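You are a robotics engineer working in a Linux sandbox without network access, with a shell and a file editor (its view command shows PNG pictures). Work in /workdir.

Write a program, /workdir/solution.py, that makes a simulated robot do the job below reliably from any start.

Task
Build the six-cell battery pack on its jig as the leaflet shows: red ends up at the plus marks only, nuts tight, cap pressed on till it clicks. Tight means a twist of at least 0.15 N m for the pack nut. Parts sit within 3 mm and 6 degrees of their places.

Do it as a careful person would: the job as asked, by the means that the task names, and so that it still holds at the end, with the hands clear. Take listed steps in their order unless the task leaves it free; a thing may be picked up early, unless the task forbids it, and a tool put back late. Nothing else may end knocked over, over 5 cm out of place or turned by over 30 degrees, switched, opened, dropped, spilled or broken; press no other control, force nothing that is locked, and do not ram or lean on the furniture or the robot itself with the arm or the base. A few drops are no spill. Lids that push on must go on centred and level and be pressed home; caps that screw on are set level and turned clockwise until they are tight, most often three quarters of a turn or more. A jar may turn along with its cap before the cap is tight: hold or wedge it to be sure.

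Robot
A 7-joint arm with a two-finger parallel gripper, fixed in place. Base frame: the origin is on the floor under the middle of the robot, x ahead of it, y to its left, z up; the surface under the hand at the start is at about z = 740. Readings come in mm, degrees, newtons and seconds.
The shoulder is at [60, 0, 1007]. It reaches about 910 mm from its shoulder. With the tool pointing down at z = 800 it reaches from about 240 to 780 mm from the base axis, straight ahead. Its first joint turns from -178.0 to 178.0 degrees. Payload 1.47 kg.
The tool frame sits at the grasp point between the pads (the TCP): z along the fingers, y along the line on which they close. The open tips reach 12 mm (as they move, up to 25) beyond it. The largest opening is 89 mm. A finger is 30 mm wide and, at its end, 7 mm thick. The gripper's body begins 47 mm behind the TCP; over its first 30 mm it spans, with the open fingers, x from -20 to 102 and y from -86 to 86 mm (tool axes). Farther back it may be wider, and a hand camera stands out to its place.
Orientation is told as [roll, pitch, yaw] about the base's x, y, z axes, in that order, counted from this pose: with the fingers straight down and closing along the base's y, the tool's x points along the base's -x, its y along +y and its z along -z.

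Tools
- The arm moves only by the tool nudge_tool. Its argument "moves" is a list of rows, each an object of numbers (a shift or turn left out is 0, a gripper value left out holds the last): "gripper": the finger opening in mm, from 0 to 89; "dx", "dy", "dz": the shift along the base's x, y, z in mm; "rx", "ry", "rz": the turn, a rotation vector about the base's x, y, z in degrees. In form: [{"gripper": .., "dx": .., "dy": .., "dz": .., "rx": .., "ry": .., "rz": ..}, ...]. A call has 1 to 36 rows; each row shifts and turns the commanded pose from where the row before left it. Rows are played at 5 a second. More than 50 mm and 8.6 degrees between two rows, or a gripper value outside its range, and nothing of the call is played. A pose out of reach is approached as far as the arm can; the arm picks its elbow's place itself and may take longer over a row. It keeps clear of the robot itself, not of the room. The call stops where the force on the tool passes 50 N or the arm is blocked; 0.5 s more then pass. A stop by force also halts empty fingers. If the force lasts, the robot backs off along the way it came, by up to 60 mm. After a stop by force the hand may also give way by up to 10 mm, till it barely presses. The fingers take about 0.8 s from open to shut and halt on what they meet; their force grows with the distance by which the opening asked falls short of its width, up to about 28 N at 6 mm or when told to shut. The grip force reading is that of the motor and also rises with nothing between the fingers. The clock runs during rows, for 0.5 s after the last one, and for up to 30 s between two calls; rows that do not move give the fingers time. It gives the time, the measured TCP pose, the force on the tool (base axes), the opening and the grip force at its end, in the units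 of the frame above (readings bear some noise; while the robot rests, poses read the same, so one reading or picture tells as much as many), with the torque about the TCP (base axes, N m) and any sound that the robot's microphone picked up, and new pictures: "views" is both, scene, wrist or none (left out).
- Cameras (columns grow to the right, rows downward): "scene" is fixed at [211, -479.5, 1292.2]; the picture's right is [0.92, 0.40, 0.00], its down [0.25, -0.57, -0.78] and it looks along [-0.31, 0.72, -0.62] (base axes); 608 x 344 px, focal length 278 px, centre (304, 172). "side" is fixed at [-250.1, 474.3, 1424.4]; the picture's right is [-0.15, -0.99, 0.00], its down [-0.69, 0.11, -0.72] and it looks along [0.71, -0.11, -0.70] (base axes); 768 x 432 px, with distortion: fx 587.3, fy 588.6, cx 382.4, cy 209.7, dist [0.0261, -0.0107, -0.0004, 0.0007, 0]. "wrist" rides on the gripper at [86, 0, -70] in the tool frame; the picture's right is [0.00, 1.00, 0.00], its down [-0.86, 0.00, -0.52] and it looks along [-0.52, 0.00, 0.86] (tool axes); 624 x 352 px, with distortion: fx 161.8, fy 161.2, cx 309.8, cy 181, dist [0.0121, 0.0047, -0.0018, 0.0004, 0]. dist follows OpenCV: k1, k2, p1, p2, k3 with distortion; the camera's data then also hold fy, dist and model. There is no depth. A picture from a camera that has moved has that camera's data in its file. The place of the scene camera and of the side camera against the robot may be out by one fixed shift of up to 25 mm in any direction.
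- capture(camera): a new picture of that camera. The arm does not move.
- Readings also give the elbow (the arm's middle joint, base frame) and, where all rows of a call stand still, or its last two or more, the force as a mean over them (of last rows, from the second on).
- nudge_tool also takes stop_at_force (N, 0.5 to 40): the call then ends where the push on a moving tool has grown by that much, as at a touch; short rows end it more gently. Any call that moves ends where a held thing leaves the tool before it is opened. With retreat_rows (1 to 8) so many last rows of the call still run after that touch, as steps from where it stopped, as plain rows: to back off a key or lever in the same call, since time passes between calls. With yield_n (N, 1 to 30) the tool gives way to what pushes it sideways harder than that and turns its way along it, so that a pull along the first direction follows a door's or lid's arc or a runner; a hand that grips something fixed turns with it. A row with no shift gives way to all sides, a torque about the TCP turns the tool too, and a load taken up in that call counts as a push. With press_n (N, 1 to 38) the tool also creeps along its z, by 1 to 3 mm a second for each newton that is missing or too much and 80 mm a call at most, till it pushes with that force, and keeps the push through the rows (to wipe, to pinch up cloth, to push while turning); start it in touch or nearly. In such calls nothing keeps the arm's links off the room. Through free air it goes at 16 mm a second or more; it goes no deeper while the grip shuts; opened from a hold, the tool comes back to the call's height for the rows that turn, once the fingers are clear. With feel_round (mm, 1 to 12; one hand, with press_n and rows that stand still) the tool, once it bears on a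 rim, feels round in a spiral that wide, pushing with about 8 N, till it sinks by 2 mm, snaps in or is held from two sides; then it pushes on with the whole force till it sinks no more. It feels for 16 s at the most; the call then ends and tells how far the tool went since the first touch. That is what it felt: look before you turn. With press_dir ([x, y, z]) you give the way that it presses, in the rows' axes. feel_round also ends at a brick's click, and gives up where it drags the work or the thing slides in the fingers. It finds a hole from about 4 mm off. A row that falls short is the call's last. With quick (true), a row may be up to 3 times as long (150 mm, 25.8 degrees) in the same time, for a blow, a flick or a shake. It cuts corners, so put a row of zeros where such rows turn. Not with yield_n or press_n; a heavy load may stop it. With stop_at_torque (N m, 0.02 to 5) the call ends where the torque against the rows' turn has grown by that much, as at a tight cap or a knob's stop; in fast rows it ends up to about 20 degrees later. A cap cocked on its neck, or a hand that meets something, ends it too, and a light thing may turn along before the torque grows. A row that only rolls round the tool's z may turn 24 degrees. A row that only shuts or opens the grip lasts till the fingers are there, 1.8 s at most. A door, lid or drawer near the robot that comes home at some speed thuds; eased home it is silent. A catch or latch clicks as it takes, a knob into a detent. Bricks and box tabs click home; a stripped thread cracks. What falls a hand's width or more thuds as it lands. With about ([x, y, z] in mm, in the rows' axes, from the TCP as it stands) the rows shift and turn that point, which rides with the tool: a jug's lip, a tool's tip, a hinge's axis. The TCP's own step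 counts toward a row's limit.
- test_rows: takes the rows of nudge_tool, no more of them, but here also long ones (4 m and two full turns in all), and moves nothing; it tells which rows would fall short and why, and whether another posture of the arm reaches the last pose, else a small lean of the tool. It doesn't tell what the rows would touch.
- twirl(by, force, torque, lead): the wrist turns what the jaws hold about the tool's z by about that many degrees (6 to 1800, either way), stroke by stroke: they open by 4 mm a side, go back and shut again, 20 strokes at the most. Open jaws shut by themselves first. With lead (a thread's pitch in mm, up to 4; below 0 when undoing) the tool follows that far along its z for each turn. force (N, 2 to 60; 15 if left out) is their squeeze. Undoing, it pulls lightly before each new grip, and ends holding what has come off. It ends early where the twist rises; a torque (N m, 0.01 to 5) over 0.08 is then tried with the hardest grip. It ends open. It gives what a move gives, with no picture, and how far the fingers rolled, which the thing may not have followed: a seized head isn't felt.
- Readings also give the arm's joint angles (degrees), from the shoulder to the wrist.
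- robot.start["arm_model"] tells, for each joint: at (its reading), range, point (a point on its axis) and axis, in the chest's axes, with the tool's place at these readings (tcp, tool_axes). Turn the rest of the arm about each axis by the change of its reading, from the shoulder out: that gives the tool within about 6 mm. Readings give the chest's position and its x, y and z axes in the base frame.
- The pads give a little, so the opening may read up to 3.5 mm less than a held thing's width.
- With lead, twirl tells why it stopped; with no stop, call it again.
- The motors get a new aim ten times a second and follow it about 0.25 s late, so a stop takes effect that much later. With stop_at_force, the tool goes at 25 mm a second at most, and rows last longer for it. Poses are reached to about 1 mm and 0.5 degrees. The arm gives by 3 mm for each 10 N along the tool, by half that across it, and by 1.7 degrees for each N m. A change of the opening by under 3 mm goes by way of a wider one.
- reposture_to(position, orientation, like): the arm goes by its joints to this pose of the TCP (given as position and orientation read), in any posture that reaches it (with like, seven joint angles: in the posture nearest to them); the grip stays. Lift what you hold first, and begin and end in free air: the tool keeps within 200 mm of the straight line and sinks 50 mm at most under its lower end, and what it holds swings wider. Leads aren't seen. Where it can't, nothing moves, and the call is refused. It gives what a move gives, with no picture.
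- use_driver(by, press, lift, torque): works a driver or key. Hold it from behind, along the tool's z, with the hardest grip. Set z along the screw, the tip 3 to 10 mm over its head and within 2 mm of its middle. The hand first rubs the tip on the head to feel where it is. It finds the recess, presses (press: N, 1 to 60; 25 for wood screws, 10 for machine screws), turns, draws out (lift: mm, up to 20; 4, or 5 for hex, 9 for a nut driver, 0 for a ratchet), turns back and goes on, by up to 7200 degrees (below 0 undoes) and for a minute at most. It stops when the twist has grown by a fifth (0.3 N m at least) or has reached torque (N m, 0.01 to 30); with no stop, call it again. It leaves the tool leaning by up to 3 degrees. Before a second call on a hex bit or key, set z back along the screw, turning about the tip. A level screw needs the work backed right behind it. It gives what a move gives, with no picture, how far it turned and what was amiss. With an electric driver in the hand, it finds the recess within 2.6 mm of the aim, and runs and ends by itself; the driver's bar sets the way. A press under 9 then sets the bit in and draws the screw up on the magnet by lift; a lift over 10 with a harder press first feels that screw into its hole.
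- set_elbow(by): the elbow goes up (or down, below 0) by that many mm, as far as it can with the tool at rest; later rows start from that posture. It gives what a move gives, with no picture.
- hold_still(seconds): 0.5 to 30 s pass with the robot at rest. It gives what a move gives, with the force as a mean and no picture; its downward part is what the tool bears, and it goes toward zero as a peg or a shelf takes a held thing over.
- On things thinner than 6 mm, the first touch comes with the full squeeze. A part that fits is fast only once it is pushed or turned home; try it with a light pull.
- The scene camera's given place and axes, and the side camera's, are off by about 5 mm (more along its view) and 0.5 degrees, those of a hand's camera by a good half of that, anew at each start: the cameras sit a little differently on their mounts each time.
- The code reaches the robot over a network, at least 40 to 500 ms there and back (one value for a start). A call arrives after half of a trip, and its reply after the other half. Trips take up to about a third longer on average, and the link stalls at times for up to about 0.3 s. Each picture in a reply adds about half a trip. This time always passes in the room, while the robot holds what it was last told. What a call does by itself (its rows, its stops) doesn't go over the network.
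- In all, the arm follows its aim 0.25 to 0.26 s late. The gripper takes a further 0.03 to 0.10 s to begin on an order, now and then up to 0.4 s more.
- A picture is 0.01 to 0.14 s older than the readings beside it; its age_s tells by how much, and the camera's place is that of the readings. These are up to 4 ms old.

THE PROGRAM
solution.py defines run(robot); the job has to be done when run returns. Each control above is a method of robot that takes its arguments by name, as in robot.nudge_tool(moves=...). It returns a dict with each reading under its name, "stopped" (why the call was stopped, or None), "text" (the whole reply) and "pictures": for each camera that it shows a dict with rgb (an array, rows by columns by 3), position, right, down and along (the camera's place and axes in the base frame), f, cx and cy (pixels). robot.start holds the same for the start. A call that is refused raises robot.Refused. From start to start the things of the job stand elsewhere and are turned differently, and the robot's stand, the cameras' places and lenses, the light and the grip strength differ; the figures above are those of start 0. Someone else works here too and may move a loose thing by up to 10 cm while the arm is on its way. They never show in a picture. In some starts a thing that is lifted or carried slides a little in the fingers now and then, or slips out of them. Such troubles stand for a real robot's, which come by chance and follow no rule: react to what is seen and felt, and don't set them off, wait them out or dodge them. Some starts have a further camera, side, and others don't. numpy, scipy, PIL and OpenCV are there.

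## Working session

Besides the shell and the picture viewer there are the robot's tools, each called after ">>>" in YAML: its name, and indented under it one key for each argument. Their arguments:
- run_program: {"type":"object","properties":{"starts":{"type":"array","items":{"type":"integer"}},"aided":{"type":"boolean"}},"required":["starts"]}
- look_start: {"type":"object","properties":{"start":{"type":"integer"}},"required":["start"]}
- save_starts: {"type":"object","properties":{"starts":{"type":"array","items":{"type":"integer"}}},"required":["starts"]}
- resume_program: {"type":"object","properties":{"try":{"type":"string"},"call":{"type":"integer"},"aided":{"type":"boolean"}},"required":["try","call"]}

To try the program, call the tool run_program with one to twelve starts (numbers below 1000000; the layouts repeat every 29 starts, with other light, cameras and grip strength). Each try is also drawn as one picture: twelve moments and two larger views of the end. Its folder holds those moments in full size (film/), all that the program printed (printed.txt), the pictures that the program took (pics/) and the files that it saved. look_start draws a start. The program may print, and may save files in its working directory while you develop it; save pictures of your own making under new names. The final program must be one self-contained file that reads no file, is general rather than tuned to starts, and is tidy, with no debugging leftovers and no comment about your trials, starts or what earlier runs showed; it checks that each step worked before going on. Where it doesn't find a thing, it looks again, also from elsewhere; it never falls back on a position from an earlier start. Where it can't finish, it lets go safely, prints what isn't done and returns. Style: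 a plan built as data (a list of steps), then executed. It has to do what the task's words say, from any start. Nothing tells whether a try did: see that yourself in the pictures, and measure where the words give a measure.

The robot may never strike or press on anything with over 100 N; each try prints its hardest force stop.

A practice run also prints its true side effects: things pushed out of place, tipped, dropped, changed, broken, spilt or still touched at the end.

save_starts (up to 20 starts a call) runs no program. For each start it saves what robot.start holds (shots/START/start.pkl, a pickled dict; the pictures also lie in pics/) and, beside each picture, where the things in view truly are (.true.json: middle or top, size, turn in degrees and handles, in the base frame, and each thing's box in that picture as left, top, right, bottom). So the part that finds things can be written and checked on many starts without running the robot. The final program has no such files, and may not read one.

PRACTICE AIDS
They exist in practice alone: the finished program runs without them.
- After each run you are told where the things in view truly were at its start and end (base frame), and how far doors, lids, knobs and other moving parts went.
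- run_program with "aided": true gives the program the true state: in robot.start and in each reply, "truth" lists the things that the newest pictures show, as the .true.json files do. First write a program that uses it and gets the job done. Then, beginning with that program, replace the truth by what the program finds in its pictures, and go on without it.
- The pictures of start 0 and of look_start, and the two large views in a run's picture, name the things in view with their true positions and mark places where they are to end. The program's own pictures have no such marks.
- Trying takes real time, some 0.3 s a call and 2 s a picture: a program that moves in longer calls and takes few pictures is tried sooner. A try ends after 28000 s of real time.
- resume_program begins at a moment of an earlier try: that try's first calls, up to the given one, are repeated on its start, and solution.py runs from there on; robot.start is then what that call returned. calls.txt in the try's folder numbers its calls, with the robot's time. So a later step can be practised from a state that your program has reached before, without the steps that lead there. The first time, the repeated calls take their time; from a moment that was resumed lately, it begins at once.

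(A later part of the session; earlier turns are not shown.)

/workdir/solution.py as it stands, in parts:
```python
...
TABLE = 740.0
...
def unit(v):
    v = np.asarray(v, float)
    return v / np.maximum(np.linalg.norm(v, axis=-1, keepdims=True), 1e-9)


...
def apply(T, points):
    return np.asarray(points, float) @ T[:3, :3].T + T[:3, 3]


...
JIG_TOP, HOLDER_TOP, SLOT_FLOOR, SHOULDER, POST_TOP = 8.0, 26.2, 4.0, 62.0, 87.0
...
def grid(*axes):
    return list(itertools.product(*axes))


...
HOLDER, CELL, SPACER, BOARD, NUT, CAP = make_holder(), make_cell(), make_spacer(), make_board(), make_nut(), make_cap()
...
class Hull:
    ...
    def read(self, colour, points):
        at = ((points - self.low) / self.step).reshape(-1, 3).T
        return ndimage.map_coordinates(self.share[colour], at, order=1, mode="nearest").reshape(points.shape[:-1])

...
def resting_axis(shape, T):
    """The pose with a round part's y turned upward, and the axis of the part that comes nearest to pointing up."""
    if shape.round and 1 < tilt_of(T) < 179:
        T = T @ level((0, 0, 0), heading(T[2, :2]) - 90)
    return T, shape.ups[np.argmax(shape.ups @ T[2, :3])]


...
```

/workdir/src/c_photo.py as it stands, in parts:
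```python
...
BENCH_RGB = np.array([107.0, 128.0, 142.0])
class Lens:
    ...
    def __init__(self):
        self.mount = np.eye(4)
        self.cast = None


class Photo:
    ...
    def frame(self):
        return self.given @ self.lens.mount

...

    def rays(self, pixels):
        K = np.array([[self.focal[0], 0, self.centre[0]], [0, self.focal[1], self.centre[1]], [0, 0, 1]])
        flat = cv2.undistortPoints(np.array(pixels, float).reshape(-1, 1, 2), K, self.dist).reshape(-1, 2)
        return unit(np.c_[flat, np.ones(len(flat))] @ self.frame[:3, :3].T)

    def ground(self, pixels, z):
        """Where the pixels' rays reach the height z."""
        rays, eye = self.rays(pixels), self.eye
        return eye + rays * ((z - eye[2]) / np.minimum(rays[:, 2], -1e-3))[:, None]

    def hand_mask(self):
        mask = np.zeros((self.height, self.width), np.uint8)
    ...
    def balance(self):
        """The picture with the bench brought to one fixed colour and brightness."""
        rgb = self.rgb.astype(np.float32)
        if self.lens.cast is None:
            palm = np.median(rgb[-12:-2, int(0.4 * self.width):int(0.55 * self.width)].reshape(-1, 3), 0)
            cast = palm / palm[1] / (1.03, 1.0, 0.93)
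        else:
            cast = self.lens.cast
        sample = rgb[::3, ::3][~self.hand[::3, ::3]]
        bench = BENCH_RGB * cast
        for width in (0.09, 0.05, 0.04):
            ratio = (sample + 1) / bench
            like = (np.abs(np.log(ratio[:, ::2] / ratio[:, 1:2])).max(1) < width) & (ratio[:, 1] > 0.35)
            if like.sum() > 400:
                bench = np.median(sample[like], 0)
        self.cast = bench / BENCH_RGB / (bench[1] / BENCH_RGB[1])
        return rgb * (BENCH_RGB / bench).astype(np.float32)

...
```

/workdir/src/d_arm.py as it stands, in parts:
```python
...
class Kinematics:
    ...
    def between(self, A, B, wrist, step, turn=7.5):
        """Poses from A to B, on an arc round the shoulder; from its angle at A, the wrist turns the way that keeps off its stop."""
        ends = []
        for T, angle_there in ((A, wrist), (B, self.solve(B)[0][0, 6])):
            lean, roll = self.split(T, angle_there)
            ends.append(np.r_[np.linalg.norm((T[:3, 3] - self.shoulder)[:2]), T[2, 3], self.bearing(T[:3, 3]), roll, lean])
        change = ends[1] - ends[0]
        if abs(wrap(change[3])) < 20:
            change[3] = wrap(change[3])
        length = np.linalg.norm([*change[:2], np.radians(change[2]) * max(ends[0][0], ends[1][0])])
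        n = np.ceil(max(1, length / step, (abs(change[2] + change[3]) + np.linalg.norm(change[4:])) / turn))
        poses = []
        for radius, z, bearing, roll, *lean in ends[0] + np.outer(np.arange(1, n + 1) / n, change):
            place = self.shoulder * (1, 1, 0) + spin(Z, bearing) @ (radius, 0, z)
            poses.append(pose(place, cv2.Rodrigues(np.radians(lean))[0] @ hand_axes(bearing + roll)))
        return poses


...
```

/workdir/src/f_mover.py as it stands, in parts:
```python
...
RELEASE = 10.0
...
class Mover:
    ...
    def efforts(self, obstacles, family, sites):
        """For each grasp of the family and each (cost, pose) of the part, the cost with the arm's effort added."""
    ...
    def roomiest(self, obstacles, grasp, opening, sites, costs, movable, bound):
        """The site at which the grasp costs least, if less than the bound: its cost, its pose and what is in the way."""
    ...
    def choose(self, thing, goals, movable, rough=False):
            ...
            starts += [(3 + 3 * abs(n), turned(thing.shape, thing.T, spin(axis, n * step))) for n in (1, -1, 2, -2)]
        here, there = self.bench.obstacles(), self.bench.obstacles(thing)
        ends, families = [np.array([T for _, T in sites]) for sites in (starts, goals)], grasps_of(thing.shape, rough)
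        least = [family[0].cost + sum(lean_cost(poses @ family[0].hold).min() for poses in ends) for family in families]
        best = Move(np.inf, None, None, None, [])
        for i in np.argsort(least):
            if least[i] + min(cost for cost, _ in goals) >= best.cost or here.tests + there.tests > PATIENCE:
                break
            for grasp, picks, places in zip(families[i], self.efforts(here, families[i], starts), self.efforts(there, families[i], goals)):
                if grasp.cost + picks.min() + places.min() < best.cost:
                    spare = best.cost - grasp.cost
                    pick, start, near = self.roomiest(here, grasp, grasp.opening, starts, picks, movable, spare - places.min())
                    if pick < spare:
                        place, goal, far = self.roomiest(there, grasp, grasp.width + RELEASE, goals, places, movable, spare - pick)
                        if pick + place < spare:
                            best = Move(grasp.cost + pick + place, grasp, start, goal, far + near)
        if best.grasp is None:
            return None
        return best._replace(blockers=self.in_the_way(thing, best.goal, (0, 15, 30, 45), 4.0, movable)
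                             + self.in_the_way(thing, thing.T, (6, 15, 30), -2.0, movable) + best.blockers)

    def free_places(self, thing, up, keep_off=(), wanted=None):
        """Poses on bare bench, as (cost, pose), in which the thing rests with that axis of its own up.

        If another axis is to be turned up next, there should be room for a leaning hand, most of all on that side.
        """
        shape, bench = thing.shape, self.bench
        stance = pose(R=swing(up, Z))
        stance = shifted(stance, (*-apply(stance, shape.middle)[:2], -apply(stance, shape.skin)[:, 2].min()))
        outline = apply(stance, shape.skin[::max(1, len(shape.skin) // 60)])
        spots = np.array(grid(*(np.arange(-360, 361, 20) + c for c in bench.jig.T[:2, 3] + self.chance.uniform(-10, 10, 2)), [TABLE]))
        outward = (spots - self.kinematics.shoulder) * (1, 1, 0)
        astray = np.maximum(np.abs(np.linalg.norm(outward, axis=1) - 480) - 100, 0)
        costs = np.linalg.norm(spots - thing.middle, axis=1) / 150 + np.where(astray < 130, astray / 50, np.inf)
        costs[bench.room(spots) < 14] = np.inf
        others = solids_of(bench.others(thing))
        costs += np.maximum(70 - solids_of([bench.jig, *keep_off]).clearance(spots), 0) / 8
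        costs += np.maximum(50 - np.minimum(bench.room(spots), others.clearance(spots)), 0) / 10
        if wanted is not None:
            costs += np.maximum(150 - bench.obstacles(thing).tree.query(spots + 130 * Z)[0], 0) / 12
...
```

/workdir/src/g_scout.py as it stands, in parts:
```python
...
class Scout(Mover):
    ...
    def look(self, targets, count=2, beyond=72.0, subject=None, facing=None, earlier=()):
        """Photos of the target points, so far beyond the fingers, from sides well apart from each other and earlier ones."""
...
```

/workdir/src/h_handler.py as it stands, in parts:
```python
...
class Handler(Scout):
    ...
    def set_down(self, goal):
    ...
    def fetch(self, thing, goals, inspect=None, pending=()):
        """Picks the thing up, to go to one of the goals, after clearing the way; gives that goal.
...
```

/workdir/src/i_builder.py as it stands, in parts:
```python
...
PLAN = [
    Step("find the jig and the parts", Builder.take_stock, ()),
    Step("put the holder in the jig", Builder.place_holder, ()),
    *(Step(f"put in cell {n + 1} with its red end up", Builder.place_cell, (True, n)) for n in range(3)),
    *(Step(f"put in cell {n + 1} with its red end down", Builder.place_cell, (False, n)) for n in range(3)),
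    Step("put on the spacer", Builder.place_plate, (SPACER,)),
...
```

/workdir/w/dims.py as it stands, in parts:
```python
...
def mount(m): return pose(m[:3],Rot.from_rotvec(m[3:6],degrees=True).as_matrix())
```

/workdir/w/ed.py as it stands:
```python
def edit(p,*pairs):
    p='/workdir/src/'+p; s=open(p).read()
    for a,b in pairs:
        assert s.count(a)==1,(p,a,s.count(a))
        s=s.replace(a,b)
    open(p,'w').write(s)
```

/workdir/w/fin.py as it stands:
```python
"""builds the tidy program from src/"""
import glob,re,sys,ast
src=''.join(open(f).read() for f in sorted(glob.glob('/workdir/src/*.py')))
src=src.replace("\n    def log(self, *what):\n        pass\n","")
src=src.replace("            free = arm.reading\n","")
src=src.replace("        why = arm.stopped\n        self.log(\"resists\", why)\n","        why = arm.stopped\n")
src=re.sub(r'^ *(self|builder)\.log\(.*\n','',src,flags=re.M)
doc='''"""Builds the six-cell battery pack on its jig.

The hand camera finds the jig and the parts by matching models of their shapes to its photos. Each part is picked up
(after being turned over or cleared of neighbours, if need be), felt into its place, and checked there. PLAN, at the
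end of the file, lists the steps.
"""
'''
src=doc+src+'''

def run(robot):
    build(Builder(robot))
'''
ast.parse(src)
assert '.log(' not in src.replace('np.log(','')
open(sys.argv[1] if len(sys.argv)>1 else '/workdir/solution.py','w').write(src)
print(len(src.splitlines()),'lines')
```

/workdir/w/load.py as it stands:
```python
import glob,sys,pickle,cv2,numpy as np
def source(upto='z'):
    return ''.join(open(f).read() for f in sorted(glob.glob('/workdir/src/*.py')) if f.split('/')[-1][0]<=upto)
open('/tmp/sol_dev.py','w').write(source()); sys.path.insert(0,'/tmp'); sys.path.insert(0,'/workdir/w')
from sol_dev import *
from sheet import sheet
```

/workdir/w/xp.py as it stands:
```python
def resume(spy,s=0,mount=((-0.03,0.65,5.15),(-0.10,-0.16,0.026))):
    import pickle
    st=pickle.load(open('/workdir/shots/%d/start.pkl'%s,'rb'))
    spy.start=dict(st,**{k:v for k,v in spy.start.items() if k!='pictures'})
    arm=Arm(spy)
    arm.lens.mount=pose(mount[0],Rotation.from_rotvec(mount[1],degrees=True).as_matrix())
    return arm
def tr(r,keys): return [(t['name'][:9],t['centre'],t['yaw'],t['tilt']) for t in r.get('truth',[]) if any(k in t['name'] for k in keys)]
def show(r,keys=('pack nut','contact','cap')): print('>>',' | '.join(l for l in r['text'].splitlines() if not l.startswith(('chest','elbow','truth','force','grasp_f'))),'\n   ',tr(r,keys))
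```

```bash
cd /workdir; sed -n 1640,2060p solution.py
```

```text
class Scout(Mover):
    """Finds the things with the hand camera and keeps track of them."""

    def photo(self):
        """Takes a photo, and doubts the things that it should show but doesn't."""
        photo = self.arm.photo()
        if self.held:
            self.held.T = self.arm.tool @ inverse(self.hold)
        for thing in self.bench.others(self.held):
            if thing.shape.grips and not thing.placed and np.linalg.norm(thing.middle - photo.eye) < 260:
                edges, colours, amount = evidence(thing, [photo], solids_of(self.bench.others(thing)))
                thing.doubtful |= amount > 25 and edges < 0.25 and colours < 0.4
        return photo

    def look(self, targets, count=2, beyond=72.0, subject=None, facing=None, earlier=()):
        """Photos of the target points, so far beyond the fingers, from sides well apart from each other and earlier ones."""
        point = (targets.min(0) + targets.max(0)) / 2
        outward = self.kinematics.bearing(point)
        views, costs = [], []
        for side, pitch, out in grid(range(-140, 141, 28), (0, 20, -15, 40), (0, 60, -60, 120, -120)):
            R = hand_axes(outward + side, pitch)
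            views.append(pose(point - R @ (10, 0, beyond) + spin(Z, outward) @ (out, 0, 0), R))
            costs.append(abs(pitch) / 25 + abs(out) / 30)
        obstacles, blockers = self.bench.obstacles(), solids_of(self.bench.others(subject))
        costs = costs + self.kinematics.strain(views, obstacles)
        eyes = np.array([apply(T, CAMERA) for T in views])
        if facing is not None:
            costs += 25 * np.maximum(0.75 - unit(eyes - point) @ facing, 0)
        hand, photos = finger_solids(OPEN) + PALM, []
        for _ in range(count):
            order = costs + [gap(T, self.arm.aim)[1] / 120 for T in views]
            for photo in [*earlier, *photos]:
                order += [max(55 - angle(eye - point, photo.eye - point), 0) / 6 for eye in eyes]
            best = (np.inf, None)
            for i in np.argsort(order):
                if order[i] >= best[0]:
                    break
                q = (apply(inverse(views[i]), targets) - CAMERA) @ CAMERA_AXES.T
                seen = (np.abs(q[:, :2]) < q[:, 2:] * (1.5, 0.85)).all(1)
                seen &= ~(blockers + hand.at(views[i])).hide(eyes[i], targets)
                cost = order[i] + 12 * (1 - seen.mean())
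                if cost < best[0] and obstacles.gaps(hand_solids(OPEN), [views[i]]).min() > 14:
                    best = (cost, views[i])
            if best[1] is not None:
                self.travel(best[1], OPEN)
                photos.append(self.photo())
        if not photos and beyond < 200:
            return self.look(targets, count, beyond + 50, subject, facing, earlier)
        return photos

    def look_at(self, thing, count=2):
        return self.look(apply(thing.T, thing.shape.spots[:, :3]), count, subject=thing)

    def spot_jig(self, photos, centre, reach):
        """The best match for the jig; where its arrow is hidden, that is taken to face the robot."""
        best = Thing(JIG, level(centre))
        for _, T in Hull(photos, centre, reach, 4, 20).guesses(JIG, 4):
            for twin in (T, T @ level((0, 0, 0), 180)):
                jig = Thing(JIG, twin)
                fit([jig], photos, [Prior(on_bench(jig).T, (8, 8, 1), (0.1, 0.1, 5))])
                edges, colours, _ = evidence(jig, photos)
                jig.score = edges + 0.3 * colours + 0.03 * np.sign(jig.T[:2, 1] @ jig.T[:2, 3]) - 0.03
                best = max(best, jig, key=lambda thing: thing.score)
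        return best

    def find_jig(self):
        """Rises to a good posture and looks round from there until it sees the jig."""
        arm, shoulder = self.arm, self.kinematics.shoulder
        jig = self.spot_jig([arm.photo(arm.robot.start)], (400, 100, TABLE), 520)
        rise = max(1040 - arm.aim[2, 3], 0)
        arm.follow([shifted(arm.aim, rise * share * Z) for share in np.linspace(0, 1, int(rise / 40) + 2)], OPEN)
        first = np.clip(self.kinematics.bearing(arm.aim[:3, 3]), -20, 50)
        for bearing in (first, 45, 10, -25):
            T = pose(shoulder * (1, 1, 0) + spin(Z, bearing) @ (400, 0, 1020), hand_axes(bearing + 90, 20))
            arm.reposture(T) if bearing is first else arm.glide(T)
            if jig.score < 0.75:
                jig = max(jig, self.spot_jig([arm.photo()], (400, 100, TABLE), 520), key=lambda thing: thing.score)
            if jig.score >= 0.75:
                break
        if jig.score < 0.6:
            raise Trouble("the jig wasn't found")
        self.bench.jig, self.bench.things = jig, [jig]

    def sweep_bench(self):
        """Photos of all the bench round the jig, and its stereo pairs."""
        jig, photos, pairs = self.bench.jig, [], []
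        for place, side, pitch in SURVEY:
            R = hand_axes(heading(jig.T[:3, 0]) + side, pitch)
            views = [pose(apply(jig.T, place + step * Y) - R @ CAMERA, R) for step in ((0, 50) if place[2] > 200 else (0,))]
            if self.kinematics.solve(views)[1].min() > -5:
                for T in views:
                    self.travel(T, OPEN)
                    photos.append(self.arm.photo())
                if len(views) == 2:
                    pairs.append(photos[-2:])
        return photos, pairs

    def calibrate(self, photos):
        """Finds the jig's place and the camera's mount together, from several first guesses."""
        jig, lens, tries = self.bench.jig, self.arm.lens, []
        start = self.spot_jig(photos, jig.middle, 220).T
        for x, y in grid((-5, 0, 5), (-3, 3)):
            jig.T, lens.mount = start @ pose((x, y, 0)), np.eye(4)
            fit([jig], photos, [on_bench(jig)], (8, 6, 5, 4, 3, 2, 2), lens=lens)
            tries.append((evidence(jig, photos)[0], jig.T, lens.mount))
        jig.score, jig.T, lens.mount = max(tries, key=lambda entry: entry[0])
        if jig.score < 0.5:
            raise Trouble("the jig isn't seen clearly")

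    def survey(self):
        """Calibrates the camera on the jig, and takes stock of the parts and of all that stands about."""
        bench, jig = self.bench, self.bench.jig
        photos, pairs = self.sweep_bench()
        self.calibrate(photos)
        for pair in pairs:
            bench.add_clutter(pair, photos)
        bench.fence_in()
        hull = Hull(photos, jig.middle, 400, 4)
        bench.things = [jig]
        for shape, count, tries in KIT:
            found = [thing for thing in detect(shape, tries, hull, photos, bench.things, wanted=count) if bench.covers(thing)]
            found.sort(key=lambda thing: np.linalg.norm(thing.middle - jig.middle) > 360 and thing.score < 0.55)
            bench.things += found[:count]
            for thing in found[:count]:
                thing.doubtful = bool(shape.grips) and thing.score < 0.55
            if shape.grips:
                bench.missing += [Thing(shape, None) for _ in range(len(found), count)]
        firm = [thing for thing in bench.things if thing.score > 0.55 and not thing.shape.small]
        priors = [Prior(thing.T, 2, 0.5) if thing.shape.grips else on_bench(thing) for thing in firm]
        fit(firm, photos, priors, (3, 2, 2), [solids_of(bench.others(thing)) for thing in firm], self.arm.lens)
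        for thing in bench.things:
            if not thing.doubtful:
                bench.claim(thing)
        bench.map_bare(hull)

    def examine(self, thing, T):
        """Looks closely for the thing at and round T; if it is there, notes its pose and gives the photos."""
        shape, bench, photos = thing.shape, self.bench, []
        for _ in range(3):
            guess = Thing(shape, T)
            photos += self.look(apply(T, shape.spots[:, :3]), 3 if shape.small and not photos else 2, subject=thing, earlier=photos)
            hull = Hull(photos, guess.middle, 130, 3, floor=max(-sunk(guess) - 22, 0))
            found = [other for other in detect(shape, 2, hull, photos, bench.others(thing), [T])
                     if bench.covers(other) and other.likeness > 0.25
                     and other.score > SURE * (0.7 if np.linalg.norm(other.middle - guess.middle) < 25 else 1)]
            if not found:
                return None
            T, score = found[0].T, found[0].score
            if np.linalg.norm(found[0].middle - guess.middle) > 25:
                photos = []
            elif score > SURE + 0.1 or len(photos) > 3 and (score > SURE or found[0].merit > 0.36):
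                thing.T, thing.score, thing.doubtful = T, score, False
                bench.claim(thing)
                return photos
        return None

    def candidates(self, thing, photos, centre, reach, count):
        """The likeliest poses of the thing round the centre, on the bench or on the pack."""
        bench, found = self.bench, []
        for floor in FLOORS if bench.all(HOLDER, True) else FLOORS[:1]:
            hull = Hull(photos, bench.jig.middle, 130, 3, floor=floor) if floor else Hull(photos, centre, reach, 4)
            found += detect(thing.shape, 2 if floor else count, hull, photos, bench.others(thing))
        return [other.T for other in sorted(found, key=lambda other: -other.merit) if other.merit > 0.27 and bench.covers(other)]

    def leads(self, thing, thorough):
        """Poses in which the thing may be: as last known, then from ever wider looks."""
        bench = self.bench
        if thing.T is not None:
            last = thing.middle
            yield thing.T
            yield from self.candidates(thing, self.look(last[None], 3, 170), last, 240, 5)[:2]
        if thorough:
            yield from self.candidates(thing, self.sweep_bench()[0], bench.jig.middle, ZONE, 12)[:4]

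    def locate(self, thing, thorough=True):
        """Finds a loose thing, and gives close photos of it."""
        for T in self.leads(thing, thorough):
            photos = self.examine(thing, T)
            if photos:
                if thing in self.bench.missing:
                    self.bench.missing.remove(thing)
                    self.bench.things.append(thing)
                return photos
            if thing in self.bench.things:
                self.bench.things.remove(thing)
                self.bench.missing.append(thing)
        thing.T = None
        raise Trouble(f"the {thing.shape.name} wasn't found")

    def settle_doubts(self):
        for thing in [thing for thing in self.bench.things if thing.doubtful]:
            try:
                self.locate(thing, False)
            except Trouble as trouble:
                print(f"Looking round: {trouble}.")


# ---------------------------------------------------------------- picking up and putting down

SEATED = 2.4
CATCH = 1.0


def squared(hold, grasp):
    """A hold as the closing fingers leave it: with the thing square to them and midway between them."""
    R = swing(hold[:3, 1], grasp.hold[:3, 1]) @ hold[:3, :3]
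    return pose(grasp.point - R @ (apply(inverse(hold), grasp.point) * (1, 0, 1)), R)


class Handler(Scout):
    """Takes things from where they lie to where they should be."""

    grasp = None

    def loose(self, *but):
        return [thing for thing in self.bench.others(*but) if thing.shape.grips and not thing.placed]

    def withdraw(self, distance=STANDOFF):
        arm = self.arm
        arm.lose_aim()
        if not arm.line(shifted(arm.aim, distance * way_out(arm.aim)), 10, stop_at_force=15) and arm.reading["stopped"]:
            raise Trouble(f"the hand can't draw back: {arm.stopped}")

    def pick(self, thing, move, photos):
        arm, name, grasp = self.arm, thing.shape.name, move.grasp
        change, T = inverse(thing.T) @ move.start, move.start @ grasp.hold
        self.mishaps.append(T)
        self.travel(shifted(T, STANDOFF * way_out(T)), grasp.opening)
        photo, blockers = self.photo(), solids_of(self.bench.others(thing))
        edges, _, amount = evidence(thing, [photo], blockers)
        if amount > 10 and edges < 0.2:
            raise Trouble(f"the {name} is no longer where it was")
        fit([thing], photos + [photo], [Prior(thing.T, 1, (0.3, 0.3, 1))], (2, 2), [blockers])
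        start = thing.T @ change
        T = start @ grasp.hold
        for distance in (15, 0):
            if not arm.line(shifted(T, distance * way_out(T)), 5, stop_at_force=4) and gap(arm.tool, T)[0] > 2.5:
                raise Trouble(f"the fingers met something on the way to the {name}")
        hold = squared(inverse(start) @ arm.tool, grasp)
        if not -4.5 < arm.grip(0, 2) - grasp.width < (6 if thing.shape.long else 2):
            width = arm.opening
            arm.grip(grasp.opening)
            raise Trouble(f"the fingers shut to {width:.0f} mm, which isn't the {name}")
        self.held, self.hold, self.grasp, thing.T = thing, hold, grasp, start
        self.mishaps.pop()
        # A plate that is cocked on the posts comes free only if it is levelled on the way up.
        cocked = thing.shape.long and tilt_of(thing.T) < 10 and sunk(thing) < -40
        lifted = turned(thing.shape, thing.T, swing(thing.T[:3, 2], Z)) if cocked else thing.T
        if not arm.line(shifted(lifted @ inverse(thing.T) @ arm.aim, 26 * Z), 5, stop_at_force=12) or not self.holding():
            raise Trouble(f"the {name} didn't come up with the hand")

    def holding(self):
        return self.held is not None and self.arm.opening > max(self.grasp.width - 6, 2)

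    def feel_hold(self):
        if not self.holding():
            raise Trouble(f"the {self.held.shape.name} slipped out")

    def check_hold(self):
        """Looks at the held thing, corrects the hold if it has slid or turned between the pads, and gives the photo."""
        self.feel_hold()
        photo, thing = self.photo(), self.held
        across, out, believed = photo.tool[:3, 1], way_out(photo.tool), thing.T
        axes, point = np.c_[np.cross(across, out), across, out], apply(believed, self.grasp.point)
        shift, tilt, turns = (0.25, 0.4, (0, 8, -8, 20, -20)) if thing.shape.long else (0.1, 0.03, (0,))
        tries = []
        for drop, turn in grid((0, 3, 6, 10, 14), turns):
            R = spin(across, turn)
            thing.T = pose(point - R @ point - drop * out, R) @ believed
            fit([thing], [photo], [Prior(thing.T, (shift, shift, 1.5), (tilt, 5 if turn else tilt, tilt), axes)], (3, 2, 2))
            edges, colours, _ = evidence(thing, [photo])
            slide = (point - apply(thing.T, self.grasp.point)) @ out
            tries.append((edges + 0.2 * colours - 0.012 * abs(slide) - 0.2 * bool(turn), thing.T))
        thing.T = max(tries, key=lambda entry: entry[0])[1]
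        self.hold = inverse(thing.T) @ photo.tool
        return photo

    def hover(self, goal, entry):
        """Carries the held thing to well over where it may first meet something, and gives a photo from there."""
        self.travel(shifted(goal @ self.hold, (entry + 25) * Z))
        return self.check_hold()

    def approach(self, goal, entry):
        """Brings the held thing to just over where it may first meet something."""
        arm, T = self.arm, goal @ self.hold
        if self.bench.obstacles(self.held).gaps(hand_solids(self.grasp.width), [T]).min() < -1:
            raise Trouble(f"the {self.held.shape.name} has shifted too far in the fingers")
        arm.lose_aim()
        for height in (entry + 25, entry + 13, entry + 4):
            if not arm.line(shifted(T, height * Z), 4, stop_at_force=4):
                break

    def sink(self, goal, force):
        """Lowers the held thing till it bears; gives how far over the goal it is then."""
        arm, height = self.arm, (goal @ self.hold)[2, 3]
        arm.line(shifted(arm.aim, (height - arm.aim[2, 3] - 12) * Z), 2.5, stop_at_force=force)
        self.feel_hold()
        return arm.tool[2, 3] - height

    def work_in(self, goal, radius):
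        """Lowers the held thing, feeling round for as long as that gets it deeper; gives how far over the goal it ends."""
        before, short = np.inf, self.sink(goal, 6)
        while SEATED < short < before - 1.5:
            self.arm.follow([self.arm.aim] * 3, press_n=10, feel_round=radius, press_dir=[0, 0, -1])
            before, short = short, self.sink(goal, 6)
        return short

    def thread(self, goal, entry, radius):
        """Taps the held plate down, each time where the posts most likely still are, till both are in its holes."""
        arm, holes = self.arm, grid(POSTS, [0], [0])
        errors = np.random.default_rng(0).normal(0, (0.3 * radius, 0.3 * radius, 0.35), (300, 3))
        guesses = [goal @ level((x, y, 0), yaw) for x, y, yaw in errors]
        posts, odds = np.array([apply(T, holes)[:, :2] for T in guesses]), np.ones(len(guesses))
        caught = np.linalg.norm(posts[:, None] - posts, axis=-1).max(-1) < CATCH
        for _ in range(10):
            T = guesses[np.argmax(caught @ odds)] @ self.hold
            arm.line(shifted(T, (entry + 4) * Z), 2.5, rest=3, stop_at_force=4)
            through = arm.line(shifted(T, (entry - 5) * Z), 1.5, rest=3, stop_at_force=2.5)
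            self.feel_hold()
            if through:
                return True
            tried = apply(arm.tool @ inverse(self.hold), holes)[:, :2]
            odds *= np.where(np.linalg.norm(posts - tried, axis=-1).max(-1) < CATCH, 0.2, 1)
        return False

    def let_go(self):
        thing, self.held = self.held, None
        thing.T = self.arm.tool @ inverse(self.hold)
        self.arm.grip(self.grasp.width + RELEASE, 2)
        self.withdraw()

    def set_down(self, goal):
        thing = self.held
        self.hover(goal, 0)
        self.approach(goal, 0)
        if self.sink(goal, 2.5) > 12:
            self.mishaps.append(goal @ self.hold)
            raise Trouble(f"the {thing.shape.name} met something where it was to be set down")
        self.let_go()

    def fetch(self, thing, goals, inspect=None, pending=()):
        """Picks the thing up, to go to one of the goals, after clearing the way; gives that goal.

        goals gives (cost, pose) pairs. A thing that no one grip takes there is first set down in a handier way.
        """
        for _ in range(6):
            photos = self.locate(thing)
            if inspect:
                inspect(thing, photos)
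            self.settle_doubts()
            wanted = goals()
            move = self.choose(thing, wanted, self.loose(thing, *pending))
            if move is None:
                self.restage(thing, wanted[0][1][2, :3] if wanted else Z, photos)
            elif move.blockers:
                self.clear_away(move.blockers[0], [thing, *pending])
            else:
                self.pick(thing, move, photos)
                return move.goal
        raise Trouble(f"no way was found to take the {thing.shape.name}")

    def clear_away(self, thing, pending):
        self.set_down(self.fetch(thing, lambda: self.free_places(thing, resting_axis(thing.shape, thing.T)[1], pending), None, pending))

    def restage(self, thing, up, photos):
        """Sets the thing down on bare bench, with the axis up, or as near to that as one grip allows."""
        for axis in sorted([*thing.shape.ups, *thing.shape.leans], key=lambda axis: -axis @ up):
            move = self.choose(thing, self.free_places(thing, axis, wanted=up), [], rough=True)
            if move:
                self.pick(thing, move, photos)
                return self.set_down(move.goal)
        self.bench.claim(thing, 40)
        raise Trouble(f"the {thing.shape.name} can't be gripped where it lies")

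    def note_drop(self):
        """Takes the thing that was held to lie below the hand, and doubts what it may have hit."""
        thing, self.held = self.held, None
        thing.T = self.arm.tool @ inverse(self.hold)
        below = solids_of(self.bench.others(thing))
        while sunk(thing) < -2 and below.clearance(apply(thing.T, thing.shape.skin)).min() > 0:
            thing.T = shifted(thing.T, -2 * Z)
        for other in self.loose():
            other.doubtful |= np.linalg.norm(other.middle - thing.middle) < thing.shape.radius + other.shape.radius + 40

    def put_aside(self):
        """Sets the held thing down on bare bench, the way up that it is now or else with the hand upright."""
        thing = self.held
        grasp, obstacles = self.grasp._replace(hold=self.hold), self.bench.obstacles(thing)
        for up in (thing.T[2, :3], -self.hold[:3, 2]):
            # The finger tips may reach below the thing, and then meet the bench first.
            places = [(cost + lift, shifted(T, lift * Z)) for (cost, T), lift in grid(self.free_places(thing, up), (0, 7))]
            costs = self.efforts(obstacles, [grasp], places)[0] if places else []
            _, goal, _ = self.roomiest(obstacles, grasp, grasp.width + RELEASE, places, costs, [], np.inf)
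            if goal is not None:
                return self.set_down(goal)
        raise Trouble(f"there is no place for the {thing.shape.name}")

    def recover(self):
        """Gets the hand free and empty, and the arm back into its usual posture."""
        arm = self.arm
        if self.held and not self.holding():
            self.note_drop()
        cramped = "out of reach" in arm.reading["text"]
        if arm.tool[2, 3] < TABLE + 170:
            self.withdraw()
        if cramped:
            self.reset_posture()
        if self.held:
            self.check_hold()
            self.put_aside()

    def abandon(self):
        """Lowers what is still held straight down till it bears, lets go, and starts afresh from the usual posture."""
        arm = self.arm
        arm.lose_aim()
        if self.held:
            self.held.T = arm.tool @ inverse(self.hold)
            arm.line(shifted(arm.aim, (sunk(self.held) - 5) * Z), 5, stop_at_force=3)
            self.let_go()
```

```bash
cd /workdir; sed -n 2060,2340p solution.py
```

```text
            self.let_go()
        self.reset_posture()


# ---------------------------------------------------------------- the job

# Heights in the holder's frame: where each part's origin ends, and how far over that it first meets the pack.
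SEATS = {CELL: (SLOT_FLOOR + 35, 22.0), SPACER: (SHOULDER, 25.0), BOARD: (SLOT_FLOOR + 70, 13.0), NUT: (81.4, 5.6), CAP: (80.0, 10.5)}
NUT_HOME = SEATS[BOARD][0] + BOARD_TOP
PITCH, TWIST, LEAST_TWIST = 0.8, 0.24, 0.17
PLAY = 1.3
FLIP = pose(R=spin(X, 180))


class Builder(Handler):
    """The steps of the leaflet. Each one raises Trouble unless it has seen or felt that it worked."""

    def __init__(self, robot):
        super().__init__(robot)
        self.marks, self.parts, self.turned = None, {}, {}
        self.drift = np.zeros(3)

    @property
    def pack(self):
        return self.bench.all(HOLDER)[0].T

    def take_stock(self):
        self.find_jig()
        self.survey()

    def next_part(self, shape, merit=lambda thing: thing.score):
        self.settle_doubts()
        found = self.bench.all(shape, False)
        return max(found, key=merit) if found else next(thing for thing in self.bench.missing if thing.shape is shape)

    def sits(self, thing, goal, photos, felt=False):
        """Whether the photos show the thing at the goal, where its height may have been felt; if so, it counts as placed."""
        seen, blockers = Thing(thing.shape, goal), solids_of(self.bench.others(thing))
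        wanted = seen.middle
        fit([seen], photos, [Prior(goal, (2, 2, 0.1), (0.3, 0.3, 1)) if felt else Prior(goal, 4, 5)], (3, 2, 2), [blockers])
        seen.score = score_of(seen, photos, blockers)[0]
        off = np.linalg.norm(seen.middle - wanted)
        lean = angle(seen.T[:3, 2], goal[:3, 2]) if thing.shape.round else gap(seen.T, goal)[1]
        thing.placed = seen.score > 0.33 and off < 3 and lean < (2 if thing.shape.long else 8)
        if thing.placed:
            thing.T, thing.doubtful = goal, False
        return thing.placed

    def track_pack(self, photo, point):
        """Follows the pack within its play in the jig, as the photo shows it at the point; gives its shift."""
        placed, back = [thing for thing in self.bench.things if thing.placed], -self.drift / 2
        total, weights = back, 1.0
        for thing in [thing for thing in placed if thing.shape.long]:
            seen, blockers = Thing(thing.shape, shifted(thing.T, back)), solids_of(self.bench.others(thing))
            spread = fit([seen], [photo], [Prior(seen.T, (1.5, 1.5, 0.05), (0.02, 0.02, 0.3))], (3, 2, 2), [blockers])
            weight = evidence(seen, [photo], blockers)[0] / (spread[:2].max() ** 2 + 0.04)
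            total, weights = total + weight * (apply(seen.T @ inverse(thing.T), point) - point), weights + weight
        shift = np.clip(self.drift + total / weights * (1, 1, 0), -PLAY, PLAY) - self.drift
        self.drift = self.drift + shift
        for thing in placed:
            thing.T = shifted(thing.T, shift)
        return shift

    def on_post(self, nut, goal):
        """Whether the held nut is round its post, and hasn't slid down beside it."""
        photo = self.photo()
        post = goal[:3, 3] + self.track_pack(photo, goal[:3, 3])
        fit([nut], [photo], [Prior(nut.T, (1.5, 1.5, 0.2), 3)], (3, 2, 2))
        return np.linalg.norm((nut.T[:3, 3] - post)[:2]) < 3.2

    def install(self, thing, seat, entry, inspect=None, press=None):
        """Puts the thing on its seat, and sees that it sits there."""
        name = thing.shape.name
        goal = self.fetch(thing, lambda: [(0, seat @ twin) for twin in thing.shape.twins], inspect)
        for radius in (2, 2, 3, 3) if thing.shape is NUT else (3, 4, 4, 5):
            goal = shifted(goal, self.track_pack(self.hover(goal, entry), goal[:3, 3]))
            self.approach(goal, entry)
            if thing.shape not in (SPACER, BOARD) or self.thread(goal, entry, radius):
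                short = self.work_in(goal, radius)
                if short < entry - 3 and (thing.shape is not NUT or self.on_post(thing, goal)):
                    break
            self.withdraw(20)
        else:
            self.mishaps.append(goal @ self.hold)
            raise Trouble(f"the {name} doesn't go in")
        if press:
            press()
        self.let_go()
        thing.T = goal
        if not (short < SEATED and self.sits(thing, goal, [self.photo()], True) or self.sits(thing, goal, self.look_at(thing))):
            raise Trouble(f"the {name} doesn't sit in its place")

    def seat(self, shape, x=0.0):
        return self.pack @ pose((x, 0, SEATS[shape][0]))

    def read_marks(self, holder, photos):
        """Turns the holder's frame so that the marks are on its -y side."""
        blockers = solids_of(self.bench.others(holder))
        for side in (None, -1, 1):
            if side:
                face = apply(holder.T, grid(SLOTS, [15.5 * side], [16]))
                photos = photos + self.look(face, 1, 72, holder, side * holder.T[:3, 1])
            front, back = (redness(holder, photos, side, blockers) for side in (-1, 1))
            for values, other, turn in ((front, back, 0), (back, front, 180)):
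                if (values > 0.2).sum() >= 2 or side == 1 and (other < 0.1).sum() >= 4 and not (other > 0.2).any():
                    holder.T = holder.T @ level((0, 0, 0), turn)
                    return
        raise Trouble("the holder's marks can't be read")

    def place_holder(self):
        holder, seat = self.next_part(HOLDER), self.bench.jig.T @ pose((0, 0, JIG_TOP))
        self.install(holder, seat, 12.0, self.read_marks)
        photos = self.look(apply(seat, grid(SLOTS, [-15.5], [16])), 2, 72, holder, -seat[:3, 1])
        blockers = solids_of(self.bench.others(holder))
        holder.T = seat
        fit([holder], photos, [Prior(seat, (0.7, 0.7, 0.05), (0.02, 0.02, 0.4))], (2, 2), [blockers])
        marks = redness(holder, photos, -1, blockers)
        if np.isnan(marks).any() or (marks > 0.2).sum() != 3:
            holder.placed = False
            raise Trouble("three plus marks don't show on the arrow's side")
        self.marks = marks > 0.2

    def place_cell(self, plus, number):
        """The cell in that slot of those marked plus (red end up), or of the others (red end down)."""
        x = np.array(SLOTS)[self.marks == plus][number]
        up = 1 if plus else -1
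        cell = self.next_part(CELL, lambda cell: 300 * round(up * cell.T[2, 2]) - np.linalg.norm(cell.middle - self.pack[:3, 3]))
        self.install(cell, self.seat(CELL, x) @ (np.eye(4) if plus else FLIP), SEATS[CELL][1])

    def place_plate(self, shape):
        self.install(self.next_part(shape), self.seat(shape), SEATS[shape][1])

    def place_nut(self, post):
        nut = self.next_part(NUT)
        self.install(nut, self.seat(NUT, post), SEATS[NUT][1])
        self.parts[post], self.turned[post] = nut, 0.0

    def stand_over_nut(self, post):
        """The open fingers round the nut, with the tool on the post's axis."""
        arm, nut = self.arm, self.parts[post]
        height = max(SEATS[NUT][0] - PITCH * self.turned[post] / 360, NUT_HOME)
        nut.T = self.pack @ pose((post, 0, height))
        place = nut.T[:3, 3] + (tip_reach(2 * NUT_RADIUS) + NUT_COLLAR) * Z
        T = pose(place, hand_axes(self.kinematics.bearing(place)))
        if gap(arm.tool, T)[0] > 5:
            self.travel(shifted(T, 35 * Z), 2 * NUT_RADIUS + 14)
            arm.line(shifted(T, 14 * Z), 5, stop_at_force=4)
        else:
            T = pose(place, swing(arm.tool[:3, 2], -Z) @ arm.tool[:3, :3])
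        for _ in range(2):
            arm.line(T, 4, stop_at_force=4)
        if gap(arm.tool, T)[0] > 3:
            raise Trouble("the fingers don't get round the nut")

    def twirl(self, post, by):
        """Screws the nut on; gives the twist at which that ended early, or 0."""
        self.stand_over_nut(post)
        reply = self.arm.call("twirl", by=max(by, 30), force=20, torque=TWIST, lead=PITCH)
        self.arm.lose_aim()
        self.turned[post] += reply.get("fingers rolled", 0)
        why = reply["stopped"] or ""
        if "hold nothing" in why:
            self.parts[post].placed = False
            raise Trouble("the nut isn't on its post")
        told = re.search(r"([\d.]+) N m", why)
        return TWIST if "torque asked for" in why else float(told[1]) if told else 0.0

    def resists(self, post):
        """Whether the nut withstands the least twist that counts as tight, in one slow turn of the hand."""
        arm = self.arm
        self.stand_over_nut(post)
        arm.grip(0, 2)
        free = arm.follow([pose(arm.aim[:3, 3], spin(Z, -turn) @ arm.aim[:3, :3]) for turn in np.arange(1, 31) * 1.5],
                          stop_at_torque=LEAST_TWIST)
        why = arm.stopped
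        arm.grip(2 * NUT_RADIUS + 12, 2)
        arm.lose_aim()
        return not free and "torque" in why

    def run_down(self, post):
        """Screws the nut on till it is just clear of the board, which then still lies level."""
        wanted = (SEATS[NUT][0] - NUT_HOME - 0.8) / PITCH * 360
        for _ in range(4):
            if self.turned[post] > wanted - 30 or self.twirl(post, wanted - self.turned[post]):
                break
        self.withdraw()

    def tighten(self, post):
        full = (SEATS[NUT][0] - NUT_HOME) / PITCH * 360
        for _ in range(7):
            twist = self.twirl(post, min(max(full - self.turned[post], 0) + 400, 1800))
            if twist > LEAST_TWIST or (twist or self.turned[post] > full + 350) and self.resists(post):
                break
        else:
            raise Trouble("the nut doesn't get tight")
        self.withdraw()
        nut = self.parts[post]
        if not self.sits(nut, self.pack @ pose((post, 0, NUT_HOME)), self.look_at(nut)):
            raise Trouble("the nut is stiff but not down on the board")

    def find_opening(self, cap, photos):
        """Turns the cap's frame so that its open end is at the bottom."""
        ends = {end: end * cap.T[:3, 2] for end in (1, -1) if end * cap.T[2, 2] > -0.5}
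        for facing in ends.values():
            if len(ends) > 1:
                photos = photos + self.look(cap.middle[None], 1, 55, cap, facing)
        top, bottom = (np.nan_to_num(hollowness(cap, photos, end), nan=0.08) for end in (1, -1))
        if top > bottom:
            cap.T = cap.T @ pose((0, 0, CAP_TOP)) @ FLIP

    def press_cap(self):
        arm = self.arm
        for force in (14, 20, 26):
            if "snap" not in arm.heard:
                arm.follow([arm.aim] * 8, press_n=force, press_dir=[0, 0, -1])
        if "snap" not in arm.heard:
            raise Trouble("the cap didn't click")

    def place_cap(self):
        board = self.bench.all(BOARD)[0]
        blockers = solids_of(self.bench.others(board))
        fit([board], self.look_at(board), [Prior(board.T, (0.7, 0.7, 0.2), (0.2, 0.1, 0.4))], (2, 2), [blockers])
        seat = level((*board.T[:2, 3], self.seat(CAP)[2, 3]), heading(board.T[:3, 0]))
        self.arm.heard, self.drift = "", np.zeros(3)
        self.install(self.next_part(CAP), seat, SEATS[CAP][1], self.find_opening, self.press_cap)


Step = namedtuple("Step", "text action arguments")

PLAN = [
    Step("find the jig and the parts", Builder.take_stock, ()),
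    Step("put the holder in the jig", Builder.place_holder, ()),
    *(Step(f"put in cell {n + 1} with its red end up", Builder.place_cell, (True, n)) for n in range(3)),
    *(Step(f"put in cell {n + 1} with its red end down", Builder.place_cell, (False, n)) for n in range(3)),
    Step("put on the spacer", Builder.place_plate, (SPACER,)),
    Step("put on the contact board", Builder.place_plate, (BOARD,)),
    Step("put on the first nut", Builder.place_nut, (POSTS[0],)),
    Step("run the first nut down", Builder.run_down, (POSTS[0],)),
    Step("put on the second nut", Builder.place_nut, (POSTS[1],)),
    Step("tighten the second nut", Builder.tighten, (POSTS[1],)),
    Step("tighten the first nut", Builder.tighten, (POSTS[0],)),
    Step("make sure that the second nut is still tight", Builder.tighten, (POSTS[1],)),
    Step("press on the cap", Builder.place_cap, ()),
    Step("take the hand clear", Builder.stand_clear, ()),
]
ATTEMPTS = 7


def attempt(builder, step):
    """Tries a step, and again after each trouble; tells whether it was done."""
    for _ in range(ATTEMPTS):
        try:
            step.action(builder, *step.arguments)
            return True
        except Trouble as trouble:
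            print(f"Trying to {step.text}: {trouble}.")
        for remedy in (builder.recover, builder.recover, builder.abandon):
            try:
                remedy()
                break
            except Trouble as trouble:
                print(f"Freeing the hand: {trouble}.")
    return False


def build(builder):
    for number, step in enumerate(PLAN):
        if not attempt(builder, step):
            attempt(builder, PLAN[-1])
            print("Not done: " + "; ".join(step.text for step in PLAN[number:-1]) + ".")
            return
    print("The pack is built.")


def run(robot):
    build(Builder(robot))
```

```bash
cd /workdir; cat > w/lint.py <<'E'
import ast,sys,re,collections
src=open(sys.argv[1]).read(); t=ast.parse(src)
loads=collections.Counter()
for n in ast.walk(t):
    if isinstance(n,ast.Name) and isinstance(n.ctx,ast.Load): loads[n.id]+=1
    if isinstance(n,ast.Attribute) and isinstance(n.ctx,ast.Load): loads[n.attr]+=1
for n in t.body:
    if isinstance(n,(ast.Import,ast.ImportFrom)):
        for a in n.names:
            if not loads[a.asname or a.name]: print('import',a.name)
    if isinstance(n,ast.Assign):
        for x in ast.walk(n):
            if isinstance(x,ast.Name) and isinstance(x.ctx,ast.Store) and not loads[x.id] and x.id!='_': print('global',x.id)
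for n in ast.walk(t):
    if isinstance(n,(ast.FunctionDef,ast.ClassDef)) and not loads[n.name] and not n.name.startswith('__'): print('def',n.name)
    if isinstance(n,ast.Attribute) and isinstance(n.ctx,ast.Store) and not loads[n.attr]: print('attr',n.attr,n.lineno)
    if isinstance(n,ast.FunctionDef):
        L={x.id for x in ast.walk(n) if isinstance(x,ast.Name) and isinstance(x.ctx,ast.Load)}
        for x in ast.walk(n):
            if isinstance(x,ast.Name) and isinstance(x.ctx,ast.Store) and x.id not in L and x.id!='_': print('local',n.name,x.id,x.lineno)
        for a in n.args.args:
            if a.arg not in L and a.arg!='self': print('arg',n.name,a.arg)
print('max line',max(map(len,src.splitlines())), sum(len(l)>130 for l in src.splitlines()))
E
python3 w/lint.py solution.py; grep -n "\.cast\|print(" solution.py; tail -30 src/i_builder.py
```

```text
def run
def ground
max line 139 7
597:        self.cast = None
659:        if self.lens.cast is None:
663:            cast = self.lens.cast
671:        self.cast = bench / BENCH_RGB / (bench[1] / BENCH_RGB[1])
1836:                print(f"Looking round: {trouble}.")
2315:            print(f"Trying to {step.text}: {trouble}.")
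2321:                print(f"Freeing the hand: {trouble}.")
2329:            print("Not done: " + "; ".join(step.text for step in PLAN[number:-1]) + ".")
2331:    print("The pack is built.")
    Step("take the hand clear", Builder.stand_clear, ()),
]
ATTEMPTS = 7


def attempt(builder, step):
    """Tries a step, and again after each trouble; tells whether it was done."""
    for _ in range(ATTEMPTS):
        try:
            step.action(builder, *step.arguments)
            return True
        except Trouble as trouble:
            print(f"Trying to {step.text}: {trouble}.")
        for remedy in (builder.recover, builder.recover, builder.abandon):
            try:
                remedy()
                break
            except Trouble as trouble:
                print(f"Freeing the hand: {trouble}.")
    return False


def build(builder):
    for number, step in enumerate(PLAN):
        builder.log("step", step.text)
        if not attempt(builder, step):
            attempt(builder, PLAN[-1])
            print("Not done: " + "; ".join(step.text for step in PLAN[number:-1]) + ".")
            return
    print("The pack is built.")
```

```bash
cd /workdir; grep -n "cast\b" src/*.py w/hook.py w/xp.py w/b1.py w/dev.py; grep -n "ground(\|\.rays(" src/*.py w/hook.py w/xp.py w/b1.py w/dev.py; cat w/ed.py; awk 'length>130{print FILENAME": "FNR": "length}' src/*.py
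```

```text
src/c_photo.py:9:    """What is learnt about the hand camera: how it sits on its mount, and its colour cast."""
src/c_photo.py:13:        self.cast = None
src/c_photo.py:75:        if self.lens.cast is None:
src/c_photo.py:77:            cast = palm / palm[1] / (1.03, 1.0, 0.93)
src/c_photo.py:79:            cast = self.lens.cast
src/c_photo.py:81:        bench = BENCH_RGB * cast
src/c_photo.py:87:        self.cast = bench / BENCH_RGB / (bench[1] / BENCH_RGB[1])
src/c_photo.py:59:    def ground(self, pixels, z):
src/c_photo.py:61:        rays, eye = self.rays(pixels), self.eye
def edit(p,*pairs):
    p='/workdir/src/'+p; s=open(p).read()
    for a,b in pairs:
        assert s.count(a)==1,(p,a,s.count(a))
        s=s.replace(a,b)
    open(p,'w').write(s)
src/d_arm.py: 90: 132
src/f_mover.py: 156: 139
src/f_mover.py: 161: 131
src/f_mover.py: 178: 134
src/g_scout.py: 153: 132
src/h_handler.py: 175: 136
src/i_builder.py: 6: 134
```

```bash
cd /workdir/w; cp -r ../src /workdir/w/src_bak9; python3 - <<'E'
from ed import edit
edit('c_photo.py',
('"""What is learnt about the hand camera: how it sits on its mount, and its colour cast."""','"""What is learnt about the hand camera: how it sits on its mount."""'),
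("        self.mount = np.eye(4)\n        self.cast = None\n","        self.mount = np.eye(4)\n"),
('''        if self.lens.cast is None:
            palm = np.median(rgb[-12:-2, int(0.4 * self.width):int(0.55 * self.width)].reshape(-1, 3), 0)
            cast = palm / palm[1] / (1.03, 1.0, 0.93)
        else:
            cast = self.lens.cast
''','''        palm = np.median(rgb[-12:-2, int(0.4 * self.width):int(0.55 * self.width)].reshape(-1, 3), 0)
        cast = palm / palm[1] / (1.03, 1.0, 0.93)
'''),
("        self.cast = bench / BENCH_RGB / (bench[1] / BENCH_RGB[1])\n",""),
('''    def rays(self, pixels):
        K = np.array([[self.focal[0], 0, self.centre[0]], [0, self.focal[1], self.centre[1]], [0, 0, 1]])
        flat = cv2.undistortPoints(np.array(pixels, float).reshape(-1, 1, 2), K, self.dist).reshape(-1, 2)
        return unit(np.c_[flat, np.ones(len(flat))] @ self.frame[:3, :3].T)

    def ground(self, pixels, z):
        """Where the pixels' rays reach the height z."""
        rays, eye = self.rays(pixels), self.eye
        return eye + rays * ((z - eye[2]) / np.minimum(rays[:, 2], -1e-3))[:, None]

''',''))
edit('d_arm.py',
('"""Poses from A to B, on an arc round the shoulder; from its angle at A, the wrist turns the way that keeps off its stop."""',
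 '"""Poses from A to B, on an arc round the shoulder; the wrist turns from its angle at A so as to keep off its stop."""'))
edit('f_mover.py',
('''            for grasp, picks, places in zip(families[i], self.efforts(here, families[i], starts), self.efforts(there, families[i], goals)):
''','''            family = families[i]
            for grasp, picks, places in zip(family, self.efforts(here, family, starts), self.efforts(there, family, goals)):
'''),
('''                        place, goal, far = self.roomiest(there, grasp, grasp.width + RELEASE, goals, places, movable, spare - pick)
''','''                        release = grasp.width + RELEASE
                        place, goal, far = self.roomiest(there, grasp, release, goals, places, movable, spare - pick)
'''),
('''        spots = np.array(grid(*(np.arange(-360, 361, 20) + c for c in bench.jig.T[:2, 3] + self.chance.uniform(-10, 10, 2)), [TABLE]))
''','''        centre = bench.jig.T[:2, 3] + self.chance.uniform(-10, 10, 2)
        spots = np.array(grid(*(np.arange(-360, 361, 20) + c for c in centre), [TABLE]))
'''))
edit('g_scout.py',
('''            photos += self.look(apply(T, shape.spots[:, :3]), 3 if shape.small and not photos else 2, subject=thing, earlier=photos)
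''','''            count = 3 if shape.small and not photos else 2
            photos += self.look(apply(T, shape.spots[:, :3]), count, subject=thing, earlier=photos)
'''))
edit('h_handler.py',
('''        self.set_down(self.fetch(thing, lambda: self.free_places(thing, resting_axis(thing.shape, thing.T)[1], pending), None, pending))
''','''        def goals():
            return self.free_places(thing, resting_axis(thing.shape, thing.T)[1], pending)

        self.set_down(self.fetch(thing, goals, None, pending))
'''))
edit('i_builder.py',
('''SEATS = {CELL: (SLOT_FLOOR + 35, 22.0), SPACER: (SHOULDER, 25.0), BOARD: (SLOT_FLOOR + 70, 13.0), NUT: (81.4, 5.6), CAP: (80.0, 10.5)}
''','''SEATS = {CELL: (SLOT_FLOOR + 35, 22.0), SPACER: (SHOULDER, 25.0), BOARD: (SLOT_FLOOR + 70, 13.0),
         NUT: (81.4, 5.6), CAP: (80.0, 10.5)}
'''),
('''"; ".join(step.text for step in PLAN[number:-1]) + ".")''','''"; ".join(step.text for step in PLAN[number:-1] or PLAN[-1:]) + ".")'''))
E
grep -n "log(" ../src/*.py | grep -v np.log | wc -l; python3 fin.py; python3 lint.py ../solution.py; cd ..; python3 -c "import solution; print(len(solution.PLAN))"; rm -rf __pycache__
```

```text
19
2328 lines
def run
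max line 130 0
18
```

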